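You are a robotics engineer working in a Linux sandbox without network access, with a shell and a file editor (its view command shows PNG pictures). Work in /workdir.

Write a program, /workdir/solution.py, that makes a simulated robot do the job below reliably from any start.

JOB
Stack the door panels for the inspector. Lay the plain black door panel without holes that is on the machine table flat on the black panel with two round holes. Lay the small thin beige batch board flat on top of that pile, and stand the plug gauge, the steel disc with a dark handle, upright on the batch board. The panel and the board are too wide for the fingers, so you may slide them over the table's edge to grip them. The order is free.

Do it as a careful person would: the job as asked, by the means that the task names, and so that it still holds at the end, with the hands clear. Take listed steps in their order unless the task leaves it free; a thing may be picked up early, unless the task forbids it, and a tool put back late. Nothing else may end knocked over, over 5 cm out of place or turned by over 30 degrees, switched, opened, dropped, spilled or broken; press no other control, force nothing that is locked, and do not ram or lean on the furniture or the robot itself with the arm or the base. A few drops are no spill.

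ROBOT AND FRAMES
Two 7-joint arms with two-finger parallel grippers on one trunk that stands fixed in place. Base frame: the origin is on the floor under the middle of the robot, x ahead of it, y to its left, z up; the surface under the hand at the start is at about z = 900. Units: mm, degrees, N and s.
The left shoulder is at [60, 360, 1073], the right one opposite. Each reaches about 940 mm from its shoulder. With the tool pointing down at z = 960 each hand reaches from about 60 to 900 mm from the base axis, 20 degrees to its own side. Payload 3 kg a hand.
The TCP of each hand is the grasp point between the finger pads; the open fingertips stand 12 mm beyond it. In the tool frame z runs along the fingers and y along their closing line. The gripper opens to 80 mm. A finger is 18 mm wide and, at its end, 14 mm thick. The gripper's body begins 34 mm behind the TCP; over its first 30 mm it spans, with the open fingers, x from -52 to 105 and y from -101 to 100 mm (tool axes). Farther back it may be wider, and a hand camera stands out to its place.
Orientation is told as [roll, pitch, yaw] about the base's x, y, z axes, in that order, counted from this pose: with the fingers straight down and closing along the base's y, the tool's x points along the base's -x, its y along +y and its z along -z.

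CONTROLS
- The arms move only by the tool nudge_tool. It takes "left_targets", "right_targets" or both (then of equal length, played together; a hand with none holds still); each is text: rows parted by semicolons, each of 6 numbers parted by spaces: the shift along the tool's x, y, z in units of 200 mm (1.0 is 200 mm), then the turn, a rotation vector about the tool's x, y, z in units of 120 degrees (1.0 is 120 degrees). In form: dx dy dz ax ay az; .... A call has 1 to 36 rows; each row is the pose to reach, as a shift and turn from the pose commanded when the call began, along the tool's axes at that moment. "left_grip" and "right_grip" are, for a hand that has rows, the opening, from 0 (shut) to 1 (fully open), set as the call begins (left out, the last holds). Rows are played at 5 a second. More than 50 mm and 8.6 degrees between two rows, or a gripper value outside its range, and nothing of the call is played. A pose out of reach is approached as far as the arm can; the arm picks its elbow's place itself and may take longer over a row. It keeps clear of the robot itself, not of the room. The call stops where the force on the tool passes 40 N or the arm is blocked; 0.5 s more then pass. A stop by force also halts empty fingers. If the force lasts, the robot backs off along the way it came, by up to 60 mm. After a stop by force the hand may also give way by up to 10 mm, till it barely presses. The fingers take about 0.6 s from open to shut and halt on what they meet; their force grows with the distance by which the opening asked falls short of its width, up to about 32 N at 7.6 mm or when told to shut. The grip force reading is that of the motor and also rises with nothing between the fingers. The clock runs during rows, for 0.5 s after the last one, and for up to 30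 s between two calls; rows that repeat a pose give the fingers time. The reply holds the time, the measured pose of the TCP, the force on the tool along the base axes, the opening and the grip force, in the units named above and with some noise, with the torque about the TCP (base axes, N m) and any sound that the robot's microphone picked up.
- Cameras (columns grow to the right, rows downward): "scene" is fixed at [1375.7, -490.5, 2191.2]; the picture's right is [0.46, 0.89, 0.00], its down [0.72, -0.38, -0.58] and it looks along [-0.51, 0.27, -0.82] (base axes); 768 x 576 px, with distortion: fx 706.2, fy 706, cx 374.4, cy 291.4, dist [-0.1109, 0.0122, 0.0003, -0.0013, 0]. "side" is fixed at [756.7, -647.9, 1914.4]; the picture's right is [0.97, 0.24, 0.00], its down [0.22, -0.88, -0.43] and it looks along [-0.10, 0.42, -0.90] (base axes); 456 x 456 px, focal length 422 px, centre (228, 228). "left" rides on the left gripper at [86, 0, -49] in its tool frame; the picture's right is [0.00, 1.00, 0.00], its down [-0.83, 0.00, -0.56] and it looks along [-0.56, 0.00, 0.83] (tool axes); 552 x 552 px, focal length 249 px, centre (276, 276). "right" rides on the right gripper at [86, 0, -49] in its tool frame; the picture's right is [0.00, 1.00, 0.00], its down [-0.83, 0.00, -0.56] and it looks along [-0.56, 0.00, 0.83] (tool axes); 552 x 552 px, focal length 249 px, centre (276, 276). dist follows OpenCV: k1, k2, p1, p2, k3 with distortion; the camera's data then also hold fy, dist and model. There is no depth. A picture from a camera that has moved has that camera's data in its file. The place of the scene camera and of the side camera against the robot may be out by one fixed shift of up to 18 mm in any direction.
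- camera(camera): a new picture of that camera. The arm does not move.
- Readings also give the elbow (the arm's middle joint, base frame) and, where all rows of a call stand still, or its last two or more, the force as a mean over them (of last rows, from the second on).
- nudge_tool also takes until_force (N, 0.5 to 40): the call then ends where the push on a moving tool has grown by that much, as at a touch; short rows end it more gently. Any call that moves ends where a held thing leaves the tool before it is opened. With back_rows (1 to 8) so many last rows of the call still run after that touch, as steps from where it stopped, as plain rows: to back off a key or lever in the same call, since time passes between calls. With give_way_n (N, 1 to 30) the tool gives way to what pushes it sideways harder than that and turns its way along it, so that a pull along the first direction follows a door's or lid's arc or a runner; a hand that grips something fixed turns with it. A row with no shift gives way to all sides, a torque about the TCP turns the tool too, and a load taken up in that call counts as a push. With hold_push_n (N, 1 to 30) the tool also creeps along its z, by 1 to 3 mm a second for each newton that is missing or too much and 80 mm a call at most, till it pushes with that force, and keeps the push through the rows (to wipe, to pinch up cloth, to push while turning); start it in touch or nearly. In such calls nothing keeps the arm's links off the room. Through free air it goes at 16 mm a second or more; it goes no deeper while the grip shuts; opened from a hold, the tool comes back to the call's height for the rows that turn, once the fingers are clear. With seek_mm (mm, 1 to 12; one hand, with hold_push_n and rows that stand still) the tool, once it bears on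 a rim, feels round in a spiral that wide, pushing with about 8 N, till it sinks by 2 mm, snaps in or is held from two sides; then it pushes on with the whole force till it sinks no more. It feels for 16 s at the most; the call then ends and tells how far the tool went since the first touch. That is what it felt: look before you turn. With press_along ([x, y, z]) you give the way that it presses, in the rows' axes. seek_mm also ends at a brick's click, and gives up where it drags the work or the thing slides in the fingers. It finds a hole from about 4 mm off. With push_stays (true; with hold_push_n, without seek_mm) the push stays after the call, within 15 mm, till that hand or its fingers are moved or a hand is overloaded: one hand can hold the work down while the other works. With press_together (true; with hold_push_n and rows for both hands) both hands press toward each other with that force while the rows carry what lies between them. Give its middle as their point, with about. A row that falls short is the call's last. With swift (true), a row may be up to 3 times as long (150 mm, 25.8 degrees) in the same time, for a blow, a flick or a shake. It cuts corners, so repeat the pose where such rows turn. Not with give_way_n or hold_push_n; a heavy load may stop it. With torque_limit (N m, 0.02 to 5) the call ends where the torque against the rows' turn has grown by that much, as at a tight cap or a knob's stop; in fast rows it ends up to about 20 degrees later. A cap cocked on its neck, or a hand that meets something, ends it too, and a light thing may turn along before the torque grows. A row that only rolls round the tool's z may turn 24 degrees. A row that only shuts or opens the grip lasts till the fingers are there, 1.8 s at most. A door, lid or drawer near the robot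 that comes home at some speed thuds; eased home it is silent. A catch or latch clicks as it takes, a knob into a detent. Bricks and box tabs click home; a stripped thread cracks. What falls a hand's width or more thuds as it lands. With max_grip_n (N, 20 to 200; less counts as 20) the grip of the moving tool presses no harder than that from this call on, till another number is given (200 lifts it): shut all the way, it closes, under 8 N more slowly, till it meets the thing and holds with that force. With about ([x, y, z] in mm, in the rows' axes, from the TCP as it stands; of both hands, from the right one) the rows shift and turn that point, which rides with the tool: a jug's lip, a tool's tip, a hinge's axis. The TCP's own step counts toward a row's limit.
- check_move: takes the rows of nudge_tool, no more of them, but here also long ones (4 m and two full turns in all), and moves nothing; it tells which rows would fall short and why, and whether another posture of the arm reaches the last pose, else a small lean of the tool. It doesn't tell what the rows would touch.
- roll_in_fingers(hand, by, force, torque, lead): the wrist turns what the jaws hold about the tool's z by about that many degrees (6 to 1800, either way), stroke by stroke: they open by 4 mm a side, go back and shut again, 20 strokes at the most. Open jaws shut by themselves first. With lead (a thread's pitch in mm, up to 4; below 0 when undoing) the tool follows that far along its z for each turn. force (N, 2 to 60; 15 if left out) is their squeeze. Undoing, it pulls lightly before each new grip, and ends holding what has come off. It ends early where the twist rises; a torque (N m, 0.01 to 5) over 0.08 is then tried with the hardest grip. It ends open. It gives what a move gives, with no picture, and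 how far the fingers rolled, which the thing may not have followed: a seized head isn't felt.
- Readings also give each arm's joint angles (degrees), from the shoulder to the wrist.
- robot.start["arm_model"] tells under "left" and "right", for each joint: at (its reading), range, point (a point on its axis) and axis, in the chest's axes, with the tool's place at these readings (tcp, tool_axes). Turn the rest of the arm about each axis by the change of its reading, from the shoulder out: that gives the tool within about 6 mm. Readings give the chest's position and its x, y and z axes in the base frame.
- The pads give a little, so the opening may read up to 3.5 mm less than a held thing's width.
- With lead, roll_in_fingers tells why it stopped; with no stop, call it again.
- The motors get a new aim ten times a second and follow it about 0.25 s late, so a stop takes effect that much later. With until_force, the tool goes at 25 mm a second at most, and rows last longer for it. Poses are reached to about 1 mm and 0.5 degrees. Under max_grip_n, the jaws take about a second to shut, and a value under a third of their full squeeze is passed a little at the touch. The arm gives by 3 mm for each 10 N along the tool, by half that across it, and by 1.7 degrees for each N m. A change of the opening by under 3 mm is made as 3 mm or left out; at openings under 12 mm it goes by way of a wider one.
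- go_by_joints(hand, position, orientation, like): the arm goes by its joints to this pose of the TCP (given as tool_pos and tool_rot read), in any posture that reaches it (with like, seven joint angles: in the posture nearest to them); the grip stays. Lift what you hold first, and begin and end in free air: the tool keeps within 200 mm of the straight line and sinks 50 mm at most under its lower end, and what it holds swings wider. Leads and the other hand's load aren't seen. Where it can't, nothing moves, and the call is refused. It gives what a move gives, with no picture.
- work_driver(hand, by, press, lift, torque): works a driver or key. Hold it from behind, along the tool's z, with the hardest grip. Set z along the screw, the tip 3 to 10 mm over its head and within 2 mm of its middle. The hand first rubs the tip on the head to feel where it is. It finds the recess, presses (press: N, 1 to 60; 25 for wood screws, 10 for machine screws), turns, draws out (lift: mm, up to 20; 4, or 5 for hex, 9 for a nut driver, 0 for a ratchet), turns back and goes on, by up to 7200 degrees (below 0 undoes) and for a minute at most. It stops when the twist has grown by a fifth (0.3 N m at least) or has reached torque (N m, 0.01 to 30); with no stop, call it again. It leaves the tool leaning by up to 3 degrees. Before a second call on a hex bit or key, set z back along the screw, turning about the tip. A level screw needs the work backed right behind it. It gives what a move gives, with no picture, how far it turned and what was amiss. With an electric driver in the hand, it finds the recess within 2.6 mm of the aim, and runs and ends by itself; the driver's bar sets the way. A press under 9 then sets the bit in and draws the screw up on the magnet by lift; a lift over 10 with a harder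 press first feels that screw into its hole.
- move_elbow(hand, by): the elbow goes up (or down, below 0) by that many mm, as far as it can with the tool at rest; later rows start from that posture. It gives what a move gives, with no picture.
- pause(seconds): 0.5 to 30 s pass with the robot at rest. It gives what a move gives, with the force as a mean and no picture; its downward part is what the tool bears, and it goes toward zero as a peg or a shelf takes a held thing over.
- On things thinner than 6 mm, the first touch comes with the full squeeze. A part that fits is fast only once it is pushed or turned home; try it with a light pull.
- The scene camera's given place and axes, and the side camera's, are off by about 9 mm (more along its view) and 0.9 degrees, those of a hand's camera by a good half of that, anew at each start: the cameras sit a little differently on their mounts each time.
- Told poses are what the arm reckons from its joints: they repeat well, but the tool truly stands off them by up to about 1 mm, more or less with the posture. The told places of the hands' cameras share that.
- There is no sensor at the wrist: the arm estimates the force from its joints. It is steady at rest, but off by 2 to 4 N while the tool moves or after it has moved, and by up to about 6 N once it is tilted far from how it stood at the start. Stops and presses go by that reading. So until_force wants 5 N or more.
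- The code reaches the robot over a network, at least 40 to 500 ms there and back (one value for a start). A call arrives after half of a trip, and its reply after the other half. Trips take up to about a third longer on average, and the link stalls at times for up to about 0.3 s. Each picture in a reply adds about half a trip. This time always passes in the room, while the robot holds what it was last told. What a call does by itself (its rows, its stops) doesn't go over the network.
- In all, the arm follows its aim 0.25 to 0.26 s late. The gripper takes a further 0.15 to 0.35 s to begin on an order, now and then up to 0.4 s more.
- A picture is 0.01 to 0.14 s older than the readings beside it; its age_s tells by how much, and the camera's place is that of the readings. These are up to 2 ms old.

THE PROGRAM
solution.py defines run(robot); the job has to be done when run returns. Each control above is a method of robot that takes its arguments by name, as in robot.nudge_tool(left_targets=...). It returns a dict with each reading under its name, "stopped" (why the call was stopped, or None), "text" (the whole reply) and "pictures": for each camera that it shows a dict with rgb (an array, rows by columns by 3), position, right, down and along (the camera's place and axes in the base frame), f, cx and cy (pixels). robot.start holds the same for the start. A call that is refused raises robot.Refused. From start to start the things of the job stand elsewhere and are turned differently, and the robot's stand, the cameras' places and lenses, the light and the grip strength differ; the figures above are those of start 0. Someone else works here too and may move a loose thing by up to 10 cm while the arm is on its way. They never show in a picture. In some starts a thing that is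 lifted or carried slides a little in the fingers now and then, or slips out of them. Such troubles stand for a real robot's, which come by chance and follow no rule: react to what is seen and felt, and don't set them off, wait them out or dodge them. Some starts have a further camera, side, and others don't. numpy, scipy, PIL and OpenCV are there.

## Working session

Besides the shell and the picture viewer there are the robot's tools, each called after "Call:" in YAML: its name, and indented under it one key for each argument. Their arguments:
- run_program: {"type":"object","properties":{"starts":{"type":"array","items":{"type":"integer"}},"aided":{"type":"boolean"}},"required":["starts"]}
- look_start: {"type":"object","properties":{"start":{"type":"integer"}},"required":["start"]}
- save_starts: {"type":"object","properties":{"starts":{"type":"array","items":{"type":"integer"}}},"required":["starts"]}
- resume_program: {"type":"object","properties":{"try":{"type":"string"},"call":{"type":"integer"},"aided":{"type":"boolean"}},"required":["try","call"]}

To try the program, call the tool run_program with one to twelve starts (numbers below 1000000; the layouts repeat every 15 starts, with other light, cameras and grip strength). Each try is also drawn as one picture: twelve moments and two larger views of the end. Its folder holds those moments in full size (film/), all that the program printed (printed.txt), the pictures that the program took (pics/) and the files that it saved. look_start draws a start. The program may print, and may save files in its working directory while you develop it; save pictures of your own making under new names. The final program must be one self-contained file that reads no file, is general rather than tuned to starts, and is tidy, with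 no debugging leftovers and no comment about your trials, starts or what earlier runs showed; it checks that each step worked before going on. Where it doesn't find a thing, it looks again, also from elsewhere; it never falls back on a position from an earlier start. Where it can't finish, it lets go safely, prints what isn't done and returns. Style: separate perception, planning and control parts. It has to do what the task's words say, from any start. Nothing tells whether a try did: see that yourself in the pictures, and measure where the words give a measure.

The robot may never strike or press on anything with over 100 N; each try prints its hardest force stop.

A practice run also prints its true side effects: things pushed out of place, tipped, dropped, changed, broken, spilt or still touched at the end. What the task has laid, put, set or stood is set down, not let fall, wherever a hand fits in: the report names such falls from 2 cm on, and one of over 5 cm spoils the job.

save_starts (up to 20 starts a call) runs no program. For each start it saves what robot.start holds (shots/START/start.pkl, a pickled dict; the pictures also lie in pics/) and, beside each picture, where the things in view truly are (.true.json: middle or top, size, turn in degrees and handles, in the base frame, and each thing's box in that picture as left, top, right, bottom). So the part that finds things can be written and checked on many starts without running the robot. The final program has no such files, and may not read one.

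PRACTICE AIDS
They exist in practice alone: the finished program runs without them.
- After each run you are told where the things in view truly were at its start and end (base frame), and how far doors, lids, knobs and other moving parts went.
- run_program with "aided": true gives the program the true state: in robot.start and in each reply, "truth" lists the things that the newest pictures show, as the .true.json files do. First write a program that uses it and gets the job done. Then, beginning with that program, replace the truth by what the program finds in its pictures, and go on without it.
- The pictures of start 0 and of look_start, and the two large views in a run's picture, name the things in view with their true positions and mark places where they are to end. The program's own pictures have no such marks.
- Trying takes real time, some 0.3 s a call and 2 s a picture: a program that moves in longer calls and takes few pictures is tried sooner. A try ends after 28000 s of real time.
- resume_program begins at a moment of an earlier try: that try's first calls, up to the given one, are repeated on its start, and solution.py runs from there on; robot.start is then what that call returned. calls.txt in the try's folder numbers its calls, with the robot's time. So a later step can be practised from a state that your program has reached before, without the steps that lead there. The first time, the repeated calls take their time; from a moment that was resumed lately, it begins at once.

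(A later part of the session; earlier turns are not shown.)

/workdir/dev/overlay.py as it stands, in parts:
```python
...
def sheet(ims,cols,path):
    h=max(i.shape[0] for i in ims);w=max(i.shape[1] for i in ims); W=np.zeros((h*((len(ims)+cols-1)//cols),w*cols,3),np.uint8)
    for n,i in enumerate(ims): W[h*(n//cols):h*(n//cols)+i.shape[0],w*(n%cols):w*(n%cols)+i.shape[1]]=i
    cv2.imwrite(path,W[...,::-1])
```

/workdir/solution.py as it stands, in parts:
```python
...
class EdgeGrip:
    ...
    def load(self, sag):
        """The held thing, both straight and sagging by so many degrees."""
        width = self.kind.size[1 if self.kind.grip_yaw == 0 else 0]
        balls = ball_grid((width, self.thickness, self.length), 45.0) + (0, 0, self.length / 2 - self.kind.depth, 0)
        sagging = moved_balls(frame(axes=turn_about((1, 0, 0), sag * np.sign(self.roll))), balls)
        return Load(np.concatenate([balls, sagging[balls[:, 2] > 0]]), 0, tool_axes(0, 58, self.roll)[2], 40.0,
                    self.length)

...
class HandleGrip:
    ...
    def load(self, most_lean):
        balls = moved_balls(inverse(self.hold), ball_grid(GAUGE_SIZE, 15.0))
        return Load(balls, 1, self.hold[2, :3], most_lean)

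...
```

Call:
run_program:
  starts: [801,802,803,804,805,806,807,808,809,810,811,812]
  aided: false

```text
start 801: the program ran to its end; ended at 676 s after 383 calls; force stops 1, the hardest at 40 N; side effects: batch board on the floor; picture: runs/044_start801/film.png
truly, at the start (base frame, mm): door panel middle [536.0, 515.0, 909.0], turned -154.0 degrees; bored door panel middle [601.0, -175.0, 909.0], turned 0.0 degrees; batch board middle [471.0, -496.0, 903.0], turned 25.0 degrees; plug gauge middle [771.0, 6.0, 938.0], turned 70.0 degrees; second cup bit middle [546.0, 459.0, 1102.0], turned to 0.0 degrees (shut 0.0, open 360.0); hinge arm middle [697.0, -679.0, 940.0], turned to -0.0 degrees (shut 0.0, open 100.0); cup hinge middle [715.0, -678.0, 910.0], turned -88.0 degrees; second boring head middle [544.0, 459.0, 1290.0], slid to -0.0 (shut 0.0, open 192.0); emergency stop button middle [933.0, -370.0, 1090.0], slid to 0.0 (shut 0.0, open 12.0); hinge arm middle [775.0, -679.0, 940.0], turned to -0.0 degrees (shut 0.0, open 100.0); air valve lever middle [937.0, -491.0, 1120.0], turned to 90.0 degrees (shut 0.0, open 90.0); mains switch middle [950.0, -365.0, 1175.0], turned to 90.0 degrees (shut 0.0, open 90.0); hinge arm middle [697.0, -761.0, 940.0], turned to -0.0 degrees (shut 0.0, open 100.0); cup hinge middle [793.0, -678.0, 910.0], turned -86.0 degrees; drill head switch middle [949.0, -295.0, 1085.0], turned to 0.0 degrees (shut 0.0, open 90.0); cup hinge middle [715.0, -762.0, 910.0], turned -93.0 degrees
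truly, at the end (base frame, mm): door panel middle [596.0, -169.0, 927.0], turned 180.0 degrees; bored door panel middle [601.0, -175.0, 909.0], turned 0.0 degrees; batch board middle [166.0, -543.0, 3.0], turned 8.0 degrees; plug gauge middle [771.0, 6.0, 938.0], turned 70.0 degrees
truly, parts that move: second cup bit turns from 0 (shut) to 360 (open) degrees: 0 at the start, 0 to 0 on the way, 0 at the end; hinge arm turns from 0 (shut) to 100 (open) degrees: -0 at the start, -0 to -0 on the way, -0 at the end; second boring head slides from 0 (shut) to 192 (open) mm: -0 at the start, -0 to -0 on the way, -0 at the end; emergency stop button slides from 0 (shut) to 12 (open) mm: 0 at the start, 0 to 0 on the way, 0 at the end; hinge arm turns from 0 (shut) to 100 (open) degrees: -0 at the start, -0 to -0 on the way, -0 at the end; air valve lever turns from 0 (shut) to 90 (open) degrees: 90 at the start, 90 to 90 on the way, 90 at the end; mains switch turns from 0 (shut) to 90 (open) degrees: 90 at the start, 90 to 90 on the way, 90 at the end; hinge arm turns from 0 (shut) to 100 (open) degrees: -0 at the start, -0 to -0 on the way, -0 at the end
Setback: the right arm has not come into the planned posture.
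Setback: the held thing has slipped out of the fingers.
Setback: the right hand was held up on its way.
Setback: the batch board is not where it was taken to be.
Setback: the right hand was held up on its way.
Setback: the batch board is not where it was taken to be.
Setback: the right hand was held up on its way.
Setback: the held thing has slipped out of the fingers.
Setback: no place is found from which to look for the batch board.
Not done: the batch board is not seen on the plain panel; the plug gauge is not seen on the batch board.

start 802: the program ran to its end; ended at 401 s after 218 calls; force stops 0; side effects: none; picture: runs/044_start802/film.png
truly, at the start (base frame, mm): door panel middle [827.0, -116.0, 909.0], turned -166.0 degrees; bored door panel middle [465.0, -590.0, 909.0], turned -141.0 degrees; batch board middle [188.0, -706.0, 903.0], turned 155.0 degrees; plug gauge middle [665.0, -417.0, 938.0], turned -20.0 degrees
truly, at the end (base frame, mm): door panel middle [467.0, -589.0, 927.0], turned -142.0 degrees; bored door panel middle [465.0, -591.0, 909.0], turned -141.0 degrees; batch board middle [471.0, -589.0, 936.0], turned -142.0 degrees; plug gauge middle [472.0, -589.0, 977.0], turned -19.0 degrees
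truly, parts that move: counter reset button slides from 0 (shut) to 5 (open) mm: -0 at the start, -0 to -0 on the way, -0 at the end; first head switch turns from 0 (shut) to 90 (open) degrees: 90 at the start, 90 to 90 on the way, 90 at the end; mains switch turns from 0 (shut) to 90 (open) degrees: 90 at the start, 90 to 90 on the way, 90 at the end; emergency stop button slides from 0 (shut) to 12 (open) mm: 0 at the start, 0 to 0 on the way, 0 at the end; drill head switch turns from 0 (shut) to 90 (open) degrees: 0 at the start, 0 to 0 on the way, 0 at the end; second head switch turns from 0 (shut) to 90 (open) degrees: 90 at the start, 90 to 90 on the way, 90 at the end; air valve lever turns from 0 (shut) to 90 (open) degrees: 90 at the start, 90 to 90 on the way, 90 at the end; motor stop button slides from 0 (shut) to 5 (open) mm: -0 at the start, -0 to -0 on the way, -0 at the end
Done: the pile is stacked and the hands are clear.

start 803: the program ran to its end; ended at 423 s after 229 calls; force stops 3, the hardest at 40 N; side effects: none; picture: runs/044_start803/film.png
truly, at the start (base frame, mm): door panel middle [791.0, -180.0, 909.0], turned -82.0 degrees; bored door panel middle [337.0, -605.0, 909.0], turned 47.0 degrees; batch board middle [51.0, -817.0, 903.0], turned -168.0 degrees; plug gauge middle [702.0, -505.0, 938.0], turned 165.0 degrees; second cup bit middle [746.0, -238.0, 1102.0], turned to 0.0 degrees (shut 0.0, open 360.0)
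truly, at the end (base frame, mm): door panel middle [338.0, -609.0, 927.0], turned 47.0 degrees; bored door panel middle [337.0, -605.0, 909.0], turned 47.0 degrees; batch board middle [338.0, -608.0, 936.0], turned 57.0 degrees; plug gauge middle [335.0, -608.0, 977.0], turned 26.0 degrees
truly, parts that move: second cup bit turns from 0 (shut) to 360 (open) degrees: 0 at the start, 0 to 0 on the way, 0 at the end; first boring head slides from 0 (shut) to 192 (open) mm: -0 at the start, -0 to -0 on the way, -0 at the end; first cup bit turns from 0 (shut) to 360 (open) degrees: 0 at the start, 0 to 0 on the way, 0 at the end; second boring head slides from 0 (shut) to 192 (open) mm: -0 at the start, -0 to -0 on the way, -0 at the end; second depth wheel turns from 0 (shut) to 180 (open) degrees: 180 at the start, 180 to 180 on the way, 180 at the end; hinge arm turns from 0 (shut) to 100 (open) degrees: -0 at the start, -0 to -0 on the way, -0 at the end; bore button slides from 0 (shut) to 5 (open) mm: -0 at the start, -0 to -0 on the way, -0 at the end; motor start button slides from 0 (shut) to 5 (open) mm: -0 at the start, -0 to -0 on the way, -0 at the end
Setback: the batch board is not where it was taken to be.
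Done: the pile is stacked and the hands are clear.

start 804: the program ran to its end; ended at 416 s after 205 calls; force stops 0; side effects: none; picture: runs/044_start804/film.png
truly, at the start (base frame, mm): door panel middle [569.0, 236.0, 909.0], turned -115.0 degrees; bored door panel middle [579.0, -190.0, 909.0], turned -96.0 degrees; batch board middle [522.0, -554.0, 903.0], turned 40.0 degrees; plug gauge middle [820.0, -275.0, 938.0], turned -150.0 degrees; second cup bit middle [596.0, 309.0, 1102.0], turned to 0.0 degrees (shut 0.0, open 360.0); second boring head middle [594.0, 309.0, 1290.0], slid to -0.0 (shut 0.0, open 192.0); second depth wheel middle [550.0, 309.0, 1398.0], turned to 180.0 degrees (shut 0.0, open 180.0); bore button middle [1004.0, -105.0, 1085.0], slid to -0.0 (shut 0.0, open 5.0); motor start button middle [1004.0, -180.0, 1085.0], slid to -0.0 (shut 0.0, open 5.0)
truly, at the end (base frame, mm): door panel middle [575.0, -191.0, 927.0], turned -96.0 degrees; bored door panel middle [579.0, -190.0, 909.0], turned -96.0 degrees; batch board middle [576.0, -193.0, 936.0], turned 95.0 degrees; plug gauge middle [576.0, -193.0, 977.0], turned -71.0 degrees
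truly, parts that move: second cup bit turns from 0 (shut) to 360 (open) degrees: 0 at the start, 0 to 0 on the way, 0 at the end; second boring head slides from 0 (shut) to 192 (open) mm: -0 at the start, -0 to -0 on the way, -0 at the end; second depth wheel turns from 0 (shut) to 180 (open) degrees: 180 at the start, 180 to 180 on the way, 180 at the end; bore button slides from 0 (shut) to 5 (open) mm: -0 at the start, -0 to -0 on the way, -0 at the end; motor start button slides from 0 (shut) to 5 (open) mm: -0 at the start, -0 to -0 on the way, -0 at the end; first boring head slides from 0 (shut) to 192 (open) mm: -0 at the start, -0 to -0 on the way, -0 at the end; first cup bit turns from 0 (shut) to 360 (open) degrees: 0 at the start, 0 to 0 on the way, 0 at the end; mains switch turns from 0 (shut) to 90 (open) degrees: 90 at the start, 90 to 90 on the way, 90 at the end
Done: the pile is stacked and the hands are clear.

start 805: the program ran to its end; ended at 473 s after 262 calls; force stops 0; side effects: none; picture: runs/044_start805/film.png
truly, at the start (base frame, mm): door panel middle [609.0, 604.0, 909.0], turned -88.0 degrees; bored door panel middle [605.0, -56.0, 909.0], turned -50.0 degrees; batch board middle [507.0, -390.0, 903.0], turned 25.0 degrees; plug gauge middle [870.0, 188.0, 938.0], turned -5.0 degrees; hinge arm middle [747.0, -529.0, 940.0], turned to -0.0 degrees (shut 0.0, open 100.0); air valve lever middle [987.0, -342.0, 1120.0], turned to 90.0 degrees (shut 0.0, open 90.0); emergency stop button middle [983.0, -220.0, 1090.0], slid to 0.0 (shut 0.0, open 12.0); mains switch middle [1000.0, -215.0, 1175.0], turned to 90.0 degrees (shut 0.0, open 90.0); cup hinge middle [765.0, -528.0, 910.0], turned -88.0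 degrees; gauge needle middle [974.0, -472.0, 1123.0], turned to 162.0 degrees (shut 0.0, open 270.0); hinge arm middle [825.0, -529.0, 940.0], turned to -0.0 degrees (shut 0.0, open 100.0); second cup bit middle [596.0, 609.0, 1102.0], turned to 0.0 degrees (shut 0.0, open 360.0); hinge arm middle [747.0, -611.0, 940.0], turned to -0.0 degrees (shut 0.0, open 100.0); drill head switch middle [999.0, -145.0, 1085.0], turned to 0.0 degrees (shut 0.0, open 90.0); cup hinge middle [843.0, -528.0, 910.0], turned -86.0 degrees; pressure knob middle [1022.0, -470.0, 1170.0], turned to 120.0 degrees (shut 0.0, open 180.0)
truly, at the end (base frame, mm): door panel middle [605.0, -54.0, 927.0], turned 130.0 degrees; bored door panel middle [604.0, -57.0, 909.0], turned -50.0 degrees; batch board middle [603.0, -52.0, 936.0], turned 130.0 degrees; plug gauge middle [605.0, -53.0, 977.0], turned 170.0 degrees
truly, parts that move: hinge arm turns from 0 (shut) to 100 (open) degrees: -0 at the start, -0 to -0 on the way, -0 at the end; air valve lever turns from 0 (shut) to 90 (open) degrees: 90 at the start, 90 to 90 on the way, 90 at the end; emergency stop button slides from 0 (shut) to 12 (open) mm: 0 at the start, 0 to 0 on the way, 0 at the end; mains switch turns from 0 (shut) to 90 (open) degrees: 90 at the start, 90 to 90 on the way, 90 at the end; gauge needle turns from 0 (shut) to 270 (open) degrees: 162 at the start, 162 to 162 on the way, 162 at the end; hinge arm turns from 0 (shut) to 100 (open) degrees: -0 at the start, -0 to -0 on the way, -0 at the end; second cup bit turns from 0 (shut) to 360 (open) degrees: 0 at the start, 0 to 0 on the way, 0 at the end; hinge arm turns from 0 (shut) to 100 (open) degrees: -0 at the start, -0 to -0 on the way, -0 at the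 end
Setback: the held thing has slipped out of the fingers.
Done: the pile is stacked and the hands are clear.

start 806: the program ran to its end; ended at 564 s after 283 calls; force stops 0; side effects: none; picture: runs/044_start806/film.png
truly, at the start (base frame, mm): door panel middle [560.0, 481.0, 909.0], turned -98.0 degrees; bored door panel middle [645.0, -176.0, 909.0], turned 101.0 degrees; batch board middle [538.0, -471.0, 903.0], turned 23.0 degrees; plug gauge middle [642.0, 191.0, 938.0], turned -99.0 degrees; second cup bit middle [496.0, 409.0, 1102.0], turned to 0.0 degrees (shut 0.0, open 360.0); second boring head middle [494.0, 409.0, 1290.0], slid to -0.0 (shut 0.0, open 192.0); second depth wheel middle [449.0, 409.0, 1398.0], turned to 180.0 degrees (shut 0.0, open 180.0); second head switch middle [899.0, -285.0, 1085.0], turned to 90.0 degrees (shut 0.0, open 90.0); drill head switch middle [899.0, -345.0, 1085.0], turned to 0.0 degrees (shut 0.0, open 90.0); first head switch middle [899.0, -225.0, 1085.0], turned to 90.0 degrees (shut 0.0, open 90.0); emergency stop button middle [883.0, -420.0, 1090.0], slid to 0.0 (shut 0.0, open 12.0); mains switch middle [900.0, -415.0, 1175.0], turned to 90.0 degrees (shut 0.0, open 90.0); counter reset button middle [904.0, -150.0, 1175.0], slid to -0.0 (shut 0.0, open 5.0); motor stop button middle [904.0, -150.0, 1085.0], slid to -0.0 (shut 0.0, open 5.0); motor start button middle [904.0, -80.0, 1085.0], slid to -0.0 (shut 0.0, open 5.0); bore button middle [904.0, -5.0, 1085.0], slid to -0.0 (shut 0.0, open 5.0)
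truly, at the end (base frame, mm): door panel middle [643.0, -176.0, 927.0], turned -79.0 degrees; bored door panel middle [647.0, -176.0, 909.0], turned 102.0 degrees; batch board middle [641.0, -178.0, 936.0], turned 101.0 degrees; plug gauge middle [641.0, -178.0, 977.0], turned -99.0 degrees
truly, parts that move: second cup bit turns from 0 (shut) to 360 (open) degrees: 0 at the start, 0 to 0 on the way, 0 at the end; second boring head slides from 0 (shut) to 192 (open) mm: -0 at the start, -0 to -0 on the way, -0 at the end; second depth wheel turns from 0 (shut) to 180 (open) degrees: 180 at the start, 180 to 180 on the way, 180 at the end; second head switch turns from 0 (shut) to 90 (open) degrees: 90 at the start, 90 to 90 on the way, 90 at the end; drill head switch turns from 0 (shut) to 90 (open) degrees: 0 at the start, 0 to 0 on the way, 0 at the end; first head switch turns from 0 (shut) to 90 (open) degrees: 90 at the start, 90 to 90 on the way, 90 at the end; emergency stop button slides from 0 (shut) to 12 (open) mm: 0 at the start, 0 to 0 on the way, 0 at the end; mains switch turns from 0 (shut) to 90 (open) degrees: 90 at the start, 90 to 90 on the way, 90 at the end
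Setback: the right arm has not come into the planned posture.
Setback: the held thing has slipped out of the fingers.
Done: the pile is stacked and the hands are clear.

start 807: the program ran to its end; ended at 496 s after 221 calls; force stops 0; side effects: none; picture: runs/044_start807/film.png
truly, at the start (base frame, mm): door panel middle [478.0, 446.0, 909.0], turned -58.0 degrees; bored door panel middle [443.0, 24.0, 909.0], turned 95.0 degrees; batch board middle [401.0, -260.0, 903.0], turned -8.0 degrees; plug gauge middle [864.0, -26.0, 938.0], turned 11.0 degrees; bore button middle [904.0, 95.0, 1085.0], slid to -0.0 (shut 0.0, open 5.0); mains switch middle [900.0, -315.0, 1175.0], turned to 90.0 degrees (shut 0.0, open 90.0); emergency stop button middle [883.0, -320.0, 1090.0], slid to 0.0 (shut 0.0, open 12.0); second cup bit middle [496.0, 509.0, 1102.0], turned to 0.0 degrees (shut 0.0, open 360.0); motor start button middle [904.0, 20.0, 1085.0], slid to -0.0 (shut 0.0, open 5.0); air valve lever middle [887.0, -441.0, 1120.0], turned to 90.0 degrees (shut 0.0, open 90.0); drill head switch middle [899.0, -245.0, 1085.0], turned to 0.0 degrees (shut 0.0, open 90.0); second head switch middle [899.0, -185.0, 1085.0], turned to 90.0 degrees (shut 0.0, open 90.0); second boring head middle [494.0, 509.0, 1290.0], slid to -0.0 (shut 0.0, open 192.0); motor stop button middle [904.0, -50.0, 1085.0], slid to -0.0 (shut 0.0, open 5.0); first head switch middle [899.0, -125.0, 1085.0], turned to 90.0 degrees (shut 0.0, open 90.0); counter reset button middle [904.0, -50.0, 1175.0], slid to -0.0 (shut 0.0, open 5.0)
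truly, at the end (base frame, mm): door panel middle [442.0, 23.0, 927.0], turned 95.0 degrees; bored door panel middle [443.0, 24.0, 909.0], turned 95.0 degrees; batch board middle [440.0, 19.0, 936.0], turned 86.0 degrees; plug gauge middle [439.0, 18.0, 977.0], turned -130.0 degrees
truly, parts that move: bore button slides from 0 (shut) to 5 (open) mm: -0 at the start, -0 to -0 on the way, -0 at the end; mains switch turns from 0 (shut) to 90 (open) degrees: 90 at the start, 90 to 90 on the way, 90 at the end; emergency stop button slides from 0 (shut) to 12 (open) mm: 0 at the start, 0 to 0 on the way, 0 at the end; second cup bit turns from 0 (shut) to 360 (open) degrees: 0 at the start, 0 to 0 on the way, 0 at the end; motor start button slides from 0 (shut) to 5 (open) mm: -0 at the start, -0 to -0 on the way, -0 at the end; air valve lever turns from 0 (shut) to 90 (open) degrees: 90 at the start, 90 to 90 on the way, 90 at the end; drill head switch turns from 0 (shut) to 90 (open) degrees: 0 at the start, 0 to 0 on the way, 0 at the end; second head switch turns from 0 (shut) to 90 (open) degrees: 90 at the start, 90 to 90 on the way, 90 at the end
Done: the pile is stacked and the hands are clear.

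start 808: the program ran to its end; ended at 366 s after 200 calls; force stops 0; side effects: none; picture: runs/044_start808/film.png
truly, at the start (base frame, mm): door panel middle [623.0, 341.0, 909.0], turned 129.0 degrees; bored door panel middle [647.0, -95.0, 909.0], turned 83.0 degrees; batch board middle [610.0, -415.0, 903.0], turned -125.0 degrees; plug gauge middle [905.0, -206.0, 938.0], turned 82.0 degrees; second cup bit middle [646.0, 359.0, 1102.0], turned to 0.0 degrees (shut 0.0, open 360.0); second boring head middle [644.0, 359.0, 1290.0], slid to -0.0 (shut 0.0, open 192.0); second depth wheel middle [600.0, 359.0, 1398.0], turned to 180.0 degrees (shut 0.0, open 180.0)
truly, at the end (base frame, mm): door panel middle [647.0, -94.0, 927.0], turned 83.0 degrees; bored door panel middle [648.0, -95.0, 909.0], turned 83.0 degrees; batch board middle [648.0, -95.0, 936.0], turned -97.0 degrees; plug gauge middle [647.0, -94.0, 977.0], turned 22.0 degrees
truly, parts that move: second cup bit turns from 0 (shut) to 360 (open) degrees: 0 at the start, 0 to 0 on the way, 0 at the end; second boring head slides from 0 (shut) to 192 (open) mm: -0 at the start, -0 to -0 on the way, -0 at the end; second depth wheel turns from 0 (shut) to 180 (open) degrees: 180 at the start, 180 to 180 on the way, 180 at the end; first boring head slides from 0 (shut) to 192 (open) mm: -0 at the start, -0 to -0 on the way, -0 at the end; mains switch turns from 0 (shut) to 90 (open) degrees: 90 at the start, 90 to 90 on the way, 90 at the end; air valve lever turns from 0 (shut) to 90 (open) degrees: 90 at the start, 90 to 90 on the way, 90 at the end; emergency stop button slides from 0 (shut) to 12 (open) mm: 0 at the start, 0 to 0 on the way, 0 at the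 end; drill head switch turns from 0 (shut) to 90 (open) degrees: 0 at the start, 0 to 0 on the way, 0 at the end
Done: the pile is stacked and the hands are clear.

start 809: the program ran to its end; ended at 603 s after 307 calls; force stops 3, the hardest at 40 N; side effects: none; picture: runs/044_start809/film.png
truly, at the start (base frame, mm): door panel middle [476.0, 319.0, 909.0], turned -24.0 degrees; bored door panel middle [720.0, -277.0, 909.0], turned 179.0 degrees; batch board middle [413.0, -411.0, 903.0], turned 67.0 degrees; plug gauge middle [602.0, 8.0, 938.0], turned 39.0 degrees; second cup bit middle [496.0, 309.0, 1102.0], turned to 0.0 degrees (shut 0.0, open 360.0); second boring head middle [494.0, 309.0, 1290.0], slid to -0.0 (shut 0.0, open 192.0); bore button middle [904.0, -105.0, 1085.0], slid to -0.0 (shut 0.0, open 5.0); motor start button middle [904.0, -180.0, 1085.0], slid to -0.0 (shut 0.0, open 5.0); second depth wheel middle [449.0, 309.0, 1398.0], turned to 180.0 degrees (shut 0.0, open 180.0); counter reset button middle [904.0, -250.0, 1175.0], slid to -0.0 (shut 0.0, open 5.0); motor stop button middle [904.0, -250.0, 1085.0], slid to -0.0 (shut 0.0, open 5.0)
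truly, at the end (base frame, mm): door panel middle [720.0, -276.0, 927.0], turned 180.0 degrees; bored door panel middle [720.0, -278.0, 909.0], turned 179.0 degrees; batch board middle [720.0, -278.0, 936.0], turned -10.0 degrees; plug gauge middle [719.0, -278.0, 977.0], turned 29.0 degrees
truly, parts that move: second cup bit turns from 0 (shut) to 360 (open) degrees: 0 at the start, 0 to 0 on the way, 0 at the end; second boring head slides from 0 (shut) to 192 (open) mm: -0 at the start, -0 to -0 on the way, -0 at the end; bore button slides from 0 (shut) to 5 (open) mm: -0 at the start, -0 to -0 on the way, -0 at the end; motor start button slides from 0 (shut) to 5 (open) mm: -0 at the start, -0 to -0 on the way, -0 at the end; second depth wheel turns from 0 (shut) to 180 (open) degrees: 180 at the start, 180 to 180 on the way, 180 at the end; counter reset button slides from 0 (shut) to 5 (open) mm: -0 at the start, -0 to -0 on the way, -0 at the end; motor stop button slides from 0 (shut) to 5 (open) mm: -0 at the start, -0 to -0 on the way, -0 at the end; first boring head slides from 0 (shut) to 192 (open) mm: -0 at the start, -0 to -0 on the way, -0 at the end
Setback: the right arm has not come into the planned posture.
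Setback: the batch board is not where it was taken to be.
Setback: the held thing has slipped out of the fingers.
Done: the pile is stacked and the hands are clear.

start 810: the program ran to its end; ended at 391 s after 205 calls; force stops 1, the hardest at 40 N; side effects: none; picture: runs/044_start810/film.png
truly, at the start (base frame, mm): door panel middle [654.0, 456.0, 909.0], turned -112.0 degrees; bored door panel middle [662.0, -10.0, 909.0], turned 102.0 degrees; batch board middle [756.0, -522.0, 903.0], turned -113.0 degrees; plug gauge middle [852.0, -103.0, 938.0], turned -107.0 degrees; second cup bit middle [696.0, 359.0, 1102.0], turned to 0.0 degrees (shut 0.0, open 360.0); second boring head middle [694.0, 359.0, 1290.0], slid to -0.0 (shut 0.0, open 192.0); second depth wheel middle [650.0, 359.0, 1398.0], turned to 180.0 degrees (shut 0.0, open 180.0)
truly, at the end (base frame, mm): door panel middle [653.0, -9.0, 927.0], turned -78.0 degrees; bored door panel middle [662.0, -10.0, 909.0], turned 102.0 degrees; batch board middle [653.0, -8.0, 936.0], turned -78.0 degrees; plug gauge middle [655.0, -8.0, 977.0], turned -146.0 degrees
truly, parts that move: second cup bit turns from 0 (shut) to 360 (open) degrees: 0 at the start, 0 to 0 on the way, 0 at the end; second boring head slides from 0 (shut) to 192 (open) mm: -0 at the start, -0 to -0 on the way, -0 at the end; second depth wheel turns from 0 (shut) to 180 (open) degrees: 180 at the start, 180 to 180 on the way, 180 at the end; first boring head slides from 0 (shut) to 192 (open) mm: -0 at the start, -0 to -0 on the way, -0 at the end; first depth wheel turns from 0 (shut) to 180 (open) degrees: 180 at the start, 180 to 180 on the way, 180 at the end; first cup bit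 turns from 0 (shut) to 360 (open) degrees: 0 at the start, 0 to 0 on the way, 0 at the end; hinge arm turns from 0 (shut) to 100 (open) degrees: -0 at the start, -0 to -0 on the way, -0 at the end; hinge arm turns from 0 (shut) to 100 (open) degrees: -0 at the start, -0 to -0 on the way, -0 at the end
Done: the pile is stacked and the hands are clear.

start 811: the program ran to its end; ended at 699 s after 387 calls; force stops 6, the hardest at 40 N; side effects: none; picture: runs/044_start811/film.png
truly, at the start (base frame, mm): door panel middle [714.0, -177.0, 909.0], turned 116.0 degrees; bored door panel middle [351.0, -622.0, 909.0], turned 14.0 degrees; batch board middle [4.0, -779.0, 903.0], turned 175.0 degrees; plug gauge middle [557.0, -447.0, 938.0], turned 28.0 degrees; second cup bit middle [675.0, -238.0, 1102.0], turned to 0.0 degrees (shut 0.0, open 360.0); second boring head middle [674.0, -237.0, 1290.0], slid to -0.0 (shut 0.0, open 192.0); second depth wheel middle [642.0, -205.0, 1398.0], turned to 180.0 degrees (shut 0.0, open 180.0)
truly, at the end (base frame, mm): door panel middle [346.0, -626.0, 927.0], turned -164.0 degrees; bored door panel middle [352.0, -627.0, 909.0], turned 14.0 degrees; batch board middle [345.0, -626.0, 936.0], turned -154.0 degrees; plug gauge middle [345.0, -624.0, 977.0], turned -73.0 degrees
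truly, parts that move: second cup bit turns from 0 (shut) to 360 (open) degrees: 0 at the start, 0 to 0 on the way, 0 at the end; second boring head slides from 0 (shut) to 192 (open) mm: -0 at the start, -0 to -0 on the way, -0 at the end; second depth wheel turns from 0 (shut) to 180 (open) degrees: 180 at the start, 180 to 180 on the way, 180 at the end; motor start button slides from 0 (shut) to 5 (open) mm: -0 at the start, -0 to -0 on the way, -0 at the end; bore button slides from 0 (shut) to 5 (open) mm: -0 at the start, -0 to -0 on the way, -0 at the end; first head switch turns from 0 (shut) to 90 (open) degrees: 90 at the start, 90 to 90 on the way, 90 at the end; first depth wheel turns from 0 (shut) to 180 (open) degrees: 180 at the start, 180 to 180 on the way, 180 at the end; first boring head slides from 0 (shut) to 192 (open) mm: -0 at the start, -0 to -0 on the way, -0 at the end
Setback: the plain panel has not followed the hand.
Setback: the batch board is not where it was taken to be.
Setback: the held thing has slipped out of the fingers.
Done: the pile is stacked and the hands are clear.

start 812: the program ran to its end; ended at 585 s after 266 calls; force stops 1, the hardest at 40 N; side effects: none; picture: runs/044_start812/film.png
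truly, at the start (base frame, mm): door panel middle [266.0, 658.0, 909.0], turned 57.0 degrees; bored door panel middle [562.0, 377.0, 909.0], turned 133.0 degrees; batch board middle [887.0, 117.0, 903.0], turned 89.0 degrees; plug gauge middle [774.0, 687.0, 938.0], turned -2.0 degrees; second boring head middle [202.0, 709.0, 1290.0], slid to -0.0 (shut 0.0, open 192.0); second cup bit middle [203.0, 710.0, 1102.0], turned to 0.0 degrees (shut 0.0, open 360.0)
truly, at the end (base frame, mm): door panel middle [561.0, 378.0, 927.0], turned 134.0 degrees; bored door panel middle [562.0, 377.0, 909.0], turned 133.0 degrees; batch board middle [562.0, 379.0, 936.0], turned 123.0 degrees; plug gauge middle [561.0, 381.0, 977.0], turned -22.0 degrees; first boring head middle [29.0, 882.0, 1290.0], slid to -0.0 (shut 0.0, open 192.0); second boring head middle [202.0, 709.0, 1290.0], slid to -0.0 (shut 0.0, open 192.0); second cup bit middle [203.0, 710.0, 1102.0], turned to 0.0 degrees (shut 0.0, open 360.0); wood chip middle [-17.0, 1011.0, 902.0], turned -25.0 degrees
truly, parts that move: second boring head slides from 0 (shut) to 192 (open) mm: -0 at the start, -0 to -0 on the way, -0 at the end; second cup bit turns from 0 (shut) to 360 (open) degrees: 0 at the start, 0 to 0 on the way, 0 at the end; first boring head slides from 0 (shut) to 192 (open) mm: -0 at the start, -0 to -0 on the way, -0 at the end; bore button slides from 0 (shut) to 5 (open) mm: -0 at the start, -0 to -0 on the way, -0 at the end; motor start button slides from 0 (shut) to 5 (open) mm: -0 at the start, -0 to -0 on the way, -0 at the end; counter reset button slides from 0 (shut) to 5 (open) mm: -0 at the start, -0 to -0 on the way, -0 at the end; motor stop button slides from 0 (shut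) to 5 (open) mm: -0 at the start, -0 to -0 on the way, -0 at the end; first head switch turns from 0 (shut) to 90 (open) degrees: 90 at the start, 90 to 90 on the way, 90 at the end
Done: the pile is stacked and the hands are clear.
```

```bash
cd /workdir && cmp solution.py out/final_v3.py && echo "solution == v3"
python3 - <<'EOF'
import glob,json,numpy as np,cv2
fs=sorted(glob.glob('runs/044_start801/pics/*.png'),key=lambda f:int(f.split('/')[-1].split('_')[0]))
hand=[f for f in fs if 'right' in f and int(f.split('/')[-1][:3])>150][:18]
ims=[]
for f in hand:
    j=json.load(open(f[:-4]+'.json')); im=cv2.resize(cv2.imread(f),(230,230),interpolation=cv2.INTER_AREA)
    cv2.putText(im,f.split('/')[-1][:3]+' '+str(np.round(j['position']).astype(int).tolist()),(3,14),0,.45,(0,255,255),1); ims.append(im)
ims+=[np.zeros_like(ims[0])]*(-len(ims)%6)
cv2.imwrite('out/sheet.png',np.vstack([np.hstack(ims[i:i+6]) for i in range(0,len(ims),6)]))
EOF
```

```text
solution == v3
```

View /workdir/out/sheet.png

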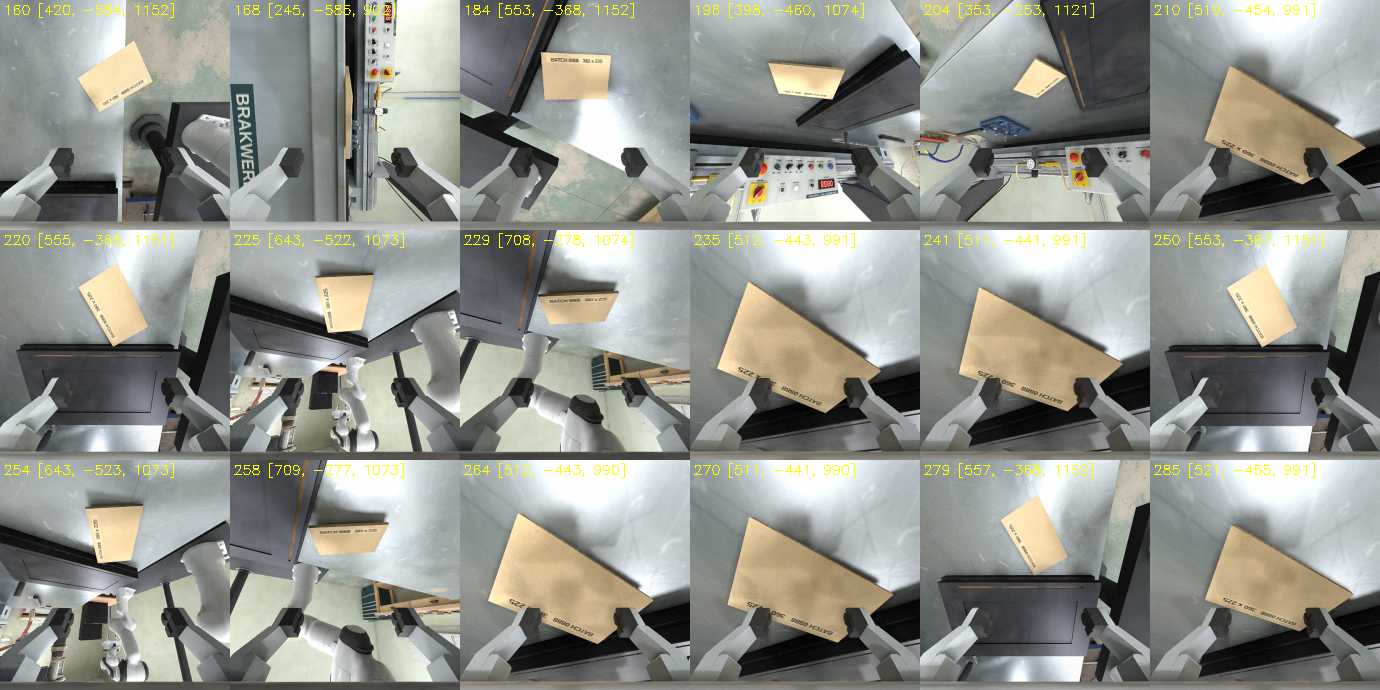

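```bash
cd /workdir && cmp solution.py out/final_v3.py && echo same && ls && ls -d */ | head -80
```

```text
same
build.py
dev
out
parts
pics
runs
shots
solution.py
start0
dev/
out/
parts/
pics/
runs/
shots/
start0/
```

```bash
cd /workdir && find . -maxdepth 3 -type d -name '*801*' | head; find . -maxdepth 2 -type d -name '*044*' | head
```

```text
./runs/044_start801
./runs/044_start801
./runs/044_start806
./runs/044_start804
./runs/044_start810
./runs/044_start805
./runs/044_start809
./runs/044_start803
./runs/044_start807
./runs/044_start808
./runs/044_start802
```

```bash
cd /workdir/runs/044_start801 && ls && cat printed.txt | head -60 && wc -l calls.txt && ls pics | wc -l && ls pics | tail -80 | tr '\n' ' '
```

```text
calls.txt
film
film.png
pics
printed.txt
solution.py
Setback: the right arm has not come into the planned posture.
Setback: the held thing has slipped out of the fingers.
Setback: the right hand was held up on its way.
Setback: the batch board is not where it was taken to be.
Setback: the right hand was held up on its way.
Setback: the batch board is not where it was taken to be.
Setback: the right hand was held up on its way.
Setback: the held thing has slipped out of the fingers.
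Setback: no place is found from which to look for the batch board.
Not done: the batch board is not seen on the plain panel; the plug gauge is not seen on the batch board.
383 calls.txt
298
319_scene.json 319_scene.png 320_right.json 320_right.png 321_side.json 321_side.png 325_scene.json 325_scene.png 326_right.json 326_right.png 327_side.json 327_side.png 332_scene.json 332_scene.png 333_right.json 333_right.png 334_side.json 334_side.png 337_scene.json 337_scene.png 338_right.json 338_right.png 339_side.json 339_side.png 341_scene.json 341_scene.png 342_right.json 342_right.png 343_side.json 343_side.png 347_scene.json 347_scene.png 348_right.json 348_right.png 349_side.json 349_side.png 353_scene.json 353_scene.png 354_right.json 354_right.png 355_side.json 355_side.png 359_scene.json 359_scene.png 360_right.json 360_right.png 361_side.json 361_side.png 375_scene.json 375_scene.png 376_left.json 376_left.png 377_side.json 377_side.png 383_scene.json 383_scene.png 384_left.json 384_left.png 385_side.json 385_side.png 388_scene.json 388_scene.png 389_left.json 389_left.png 390_side.json 390_side.png 395_scene.json 395_scene.png 396_left.json 396_left.png 397_side.json 397_side.png 398_scene.json 398_scene.png 399_side.json 399_side.png 409_scene.json 409_scene.png 410_side.json 410_side.png 
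```

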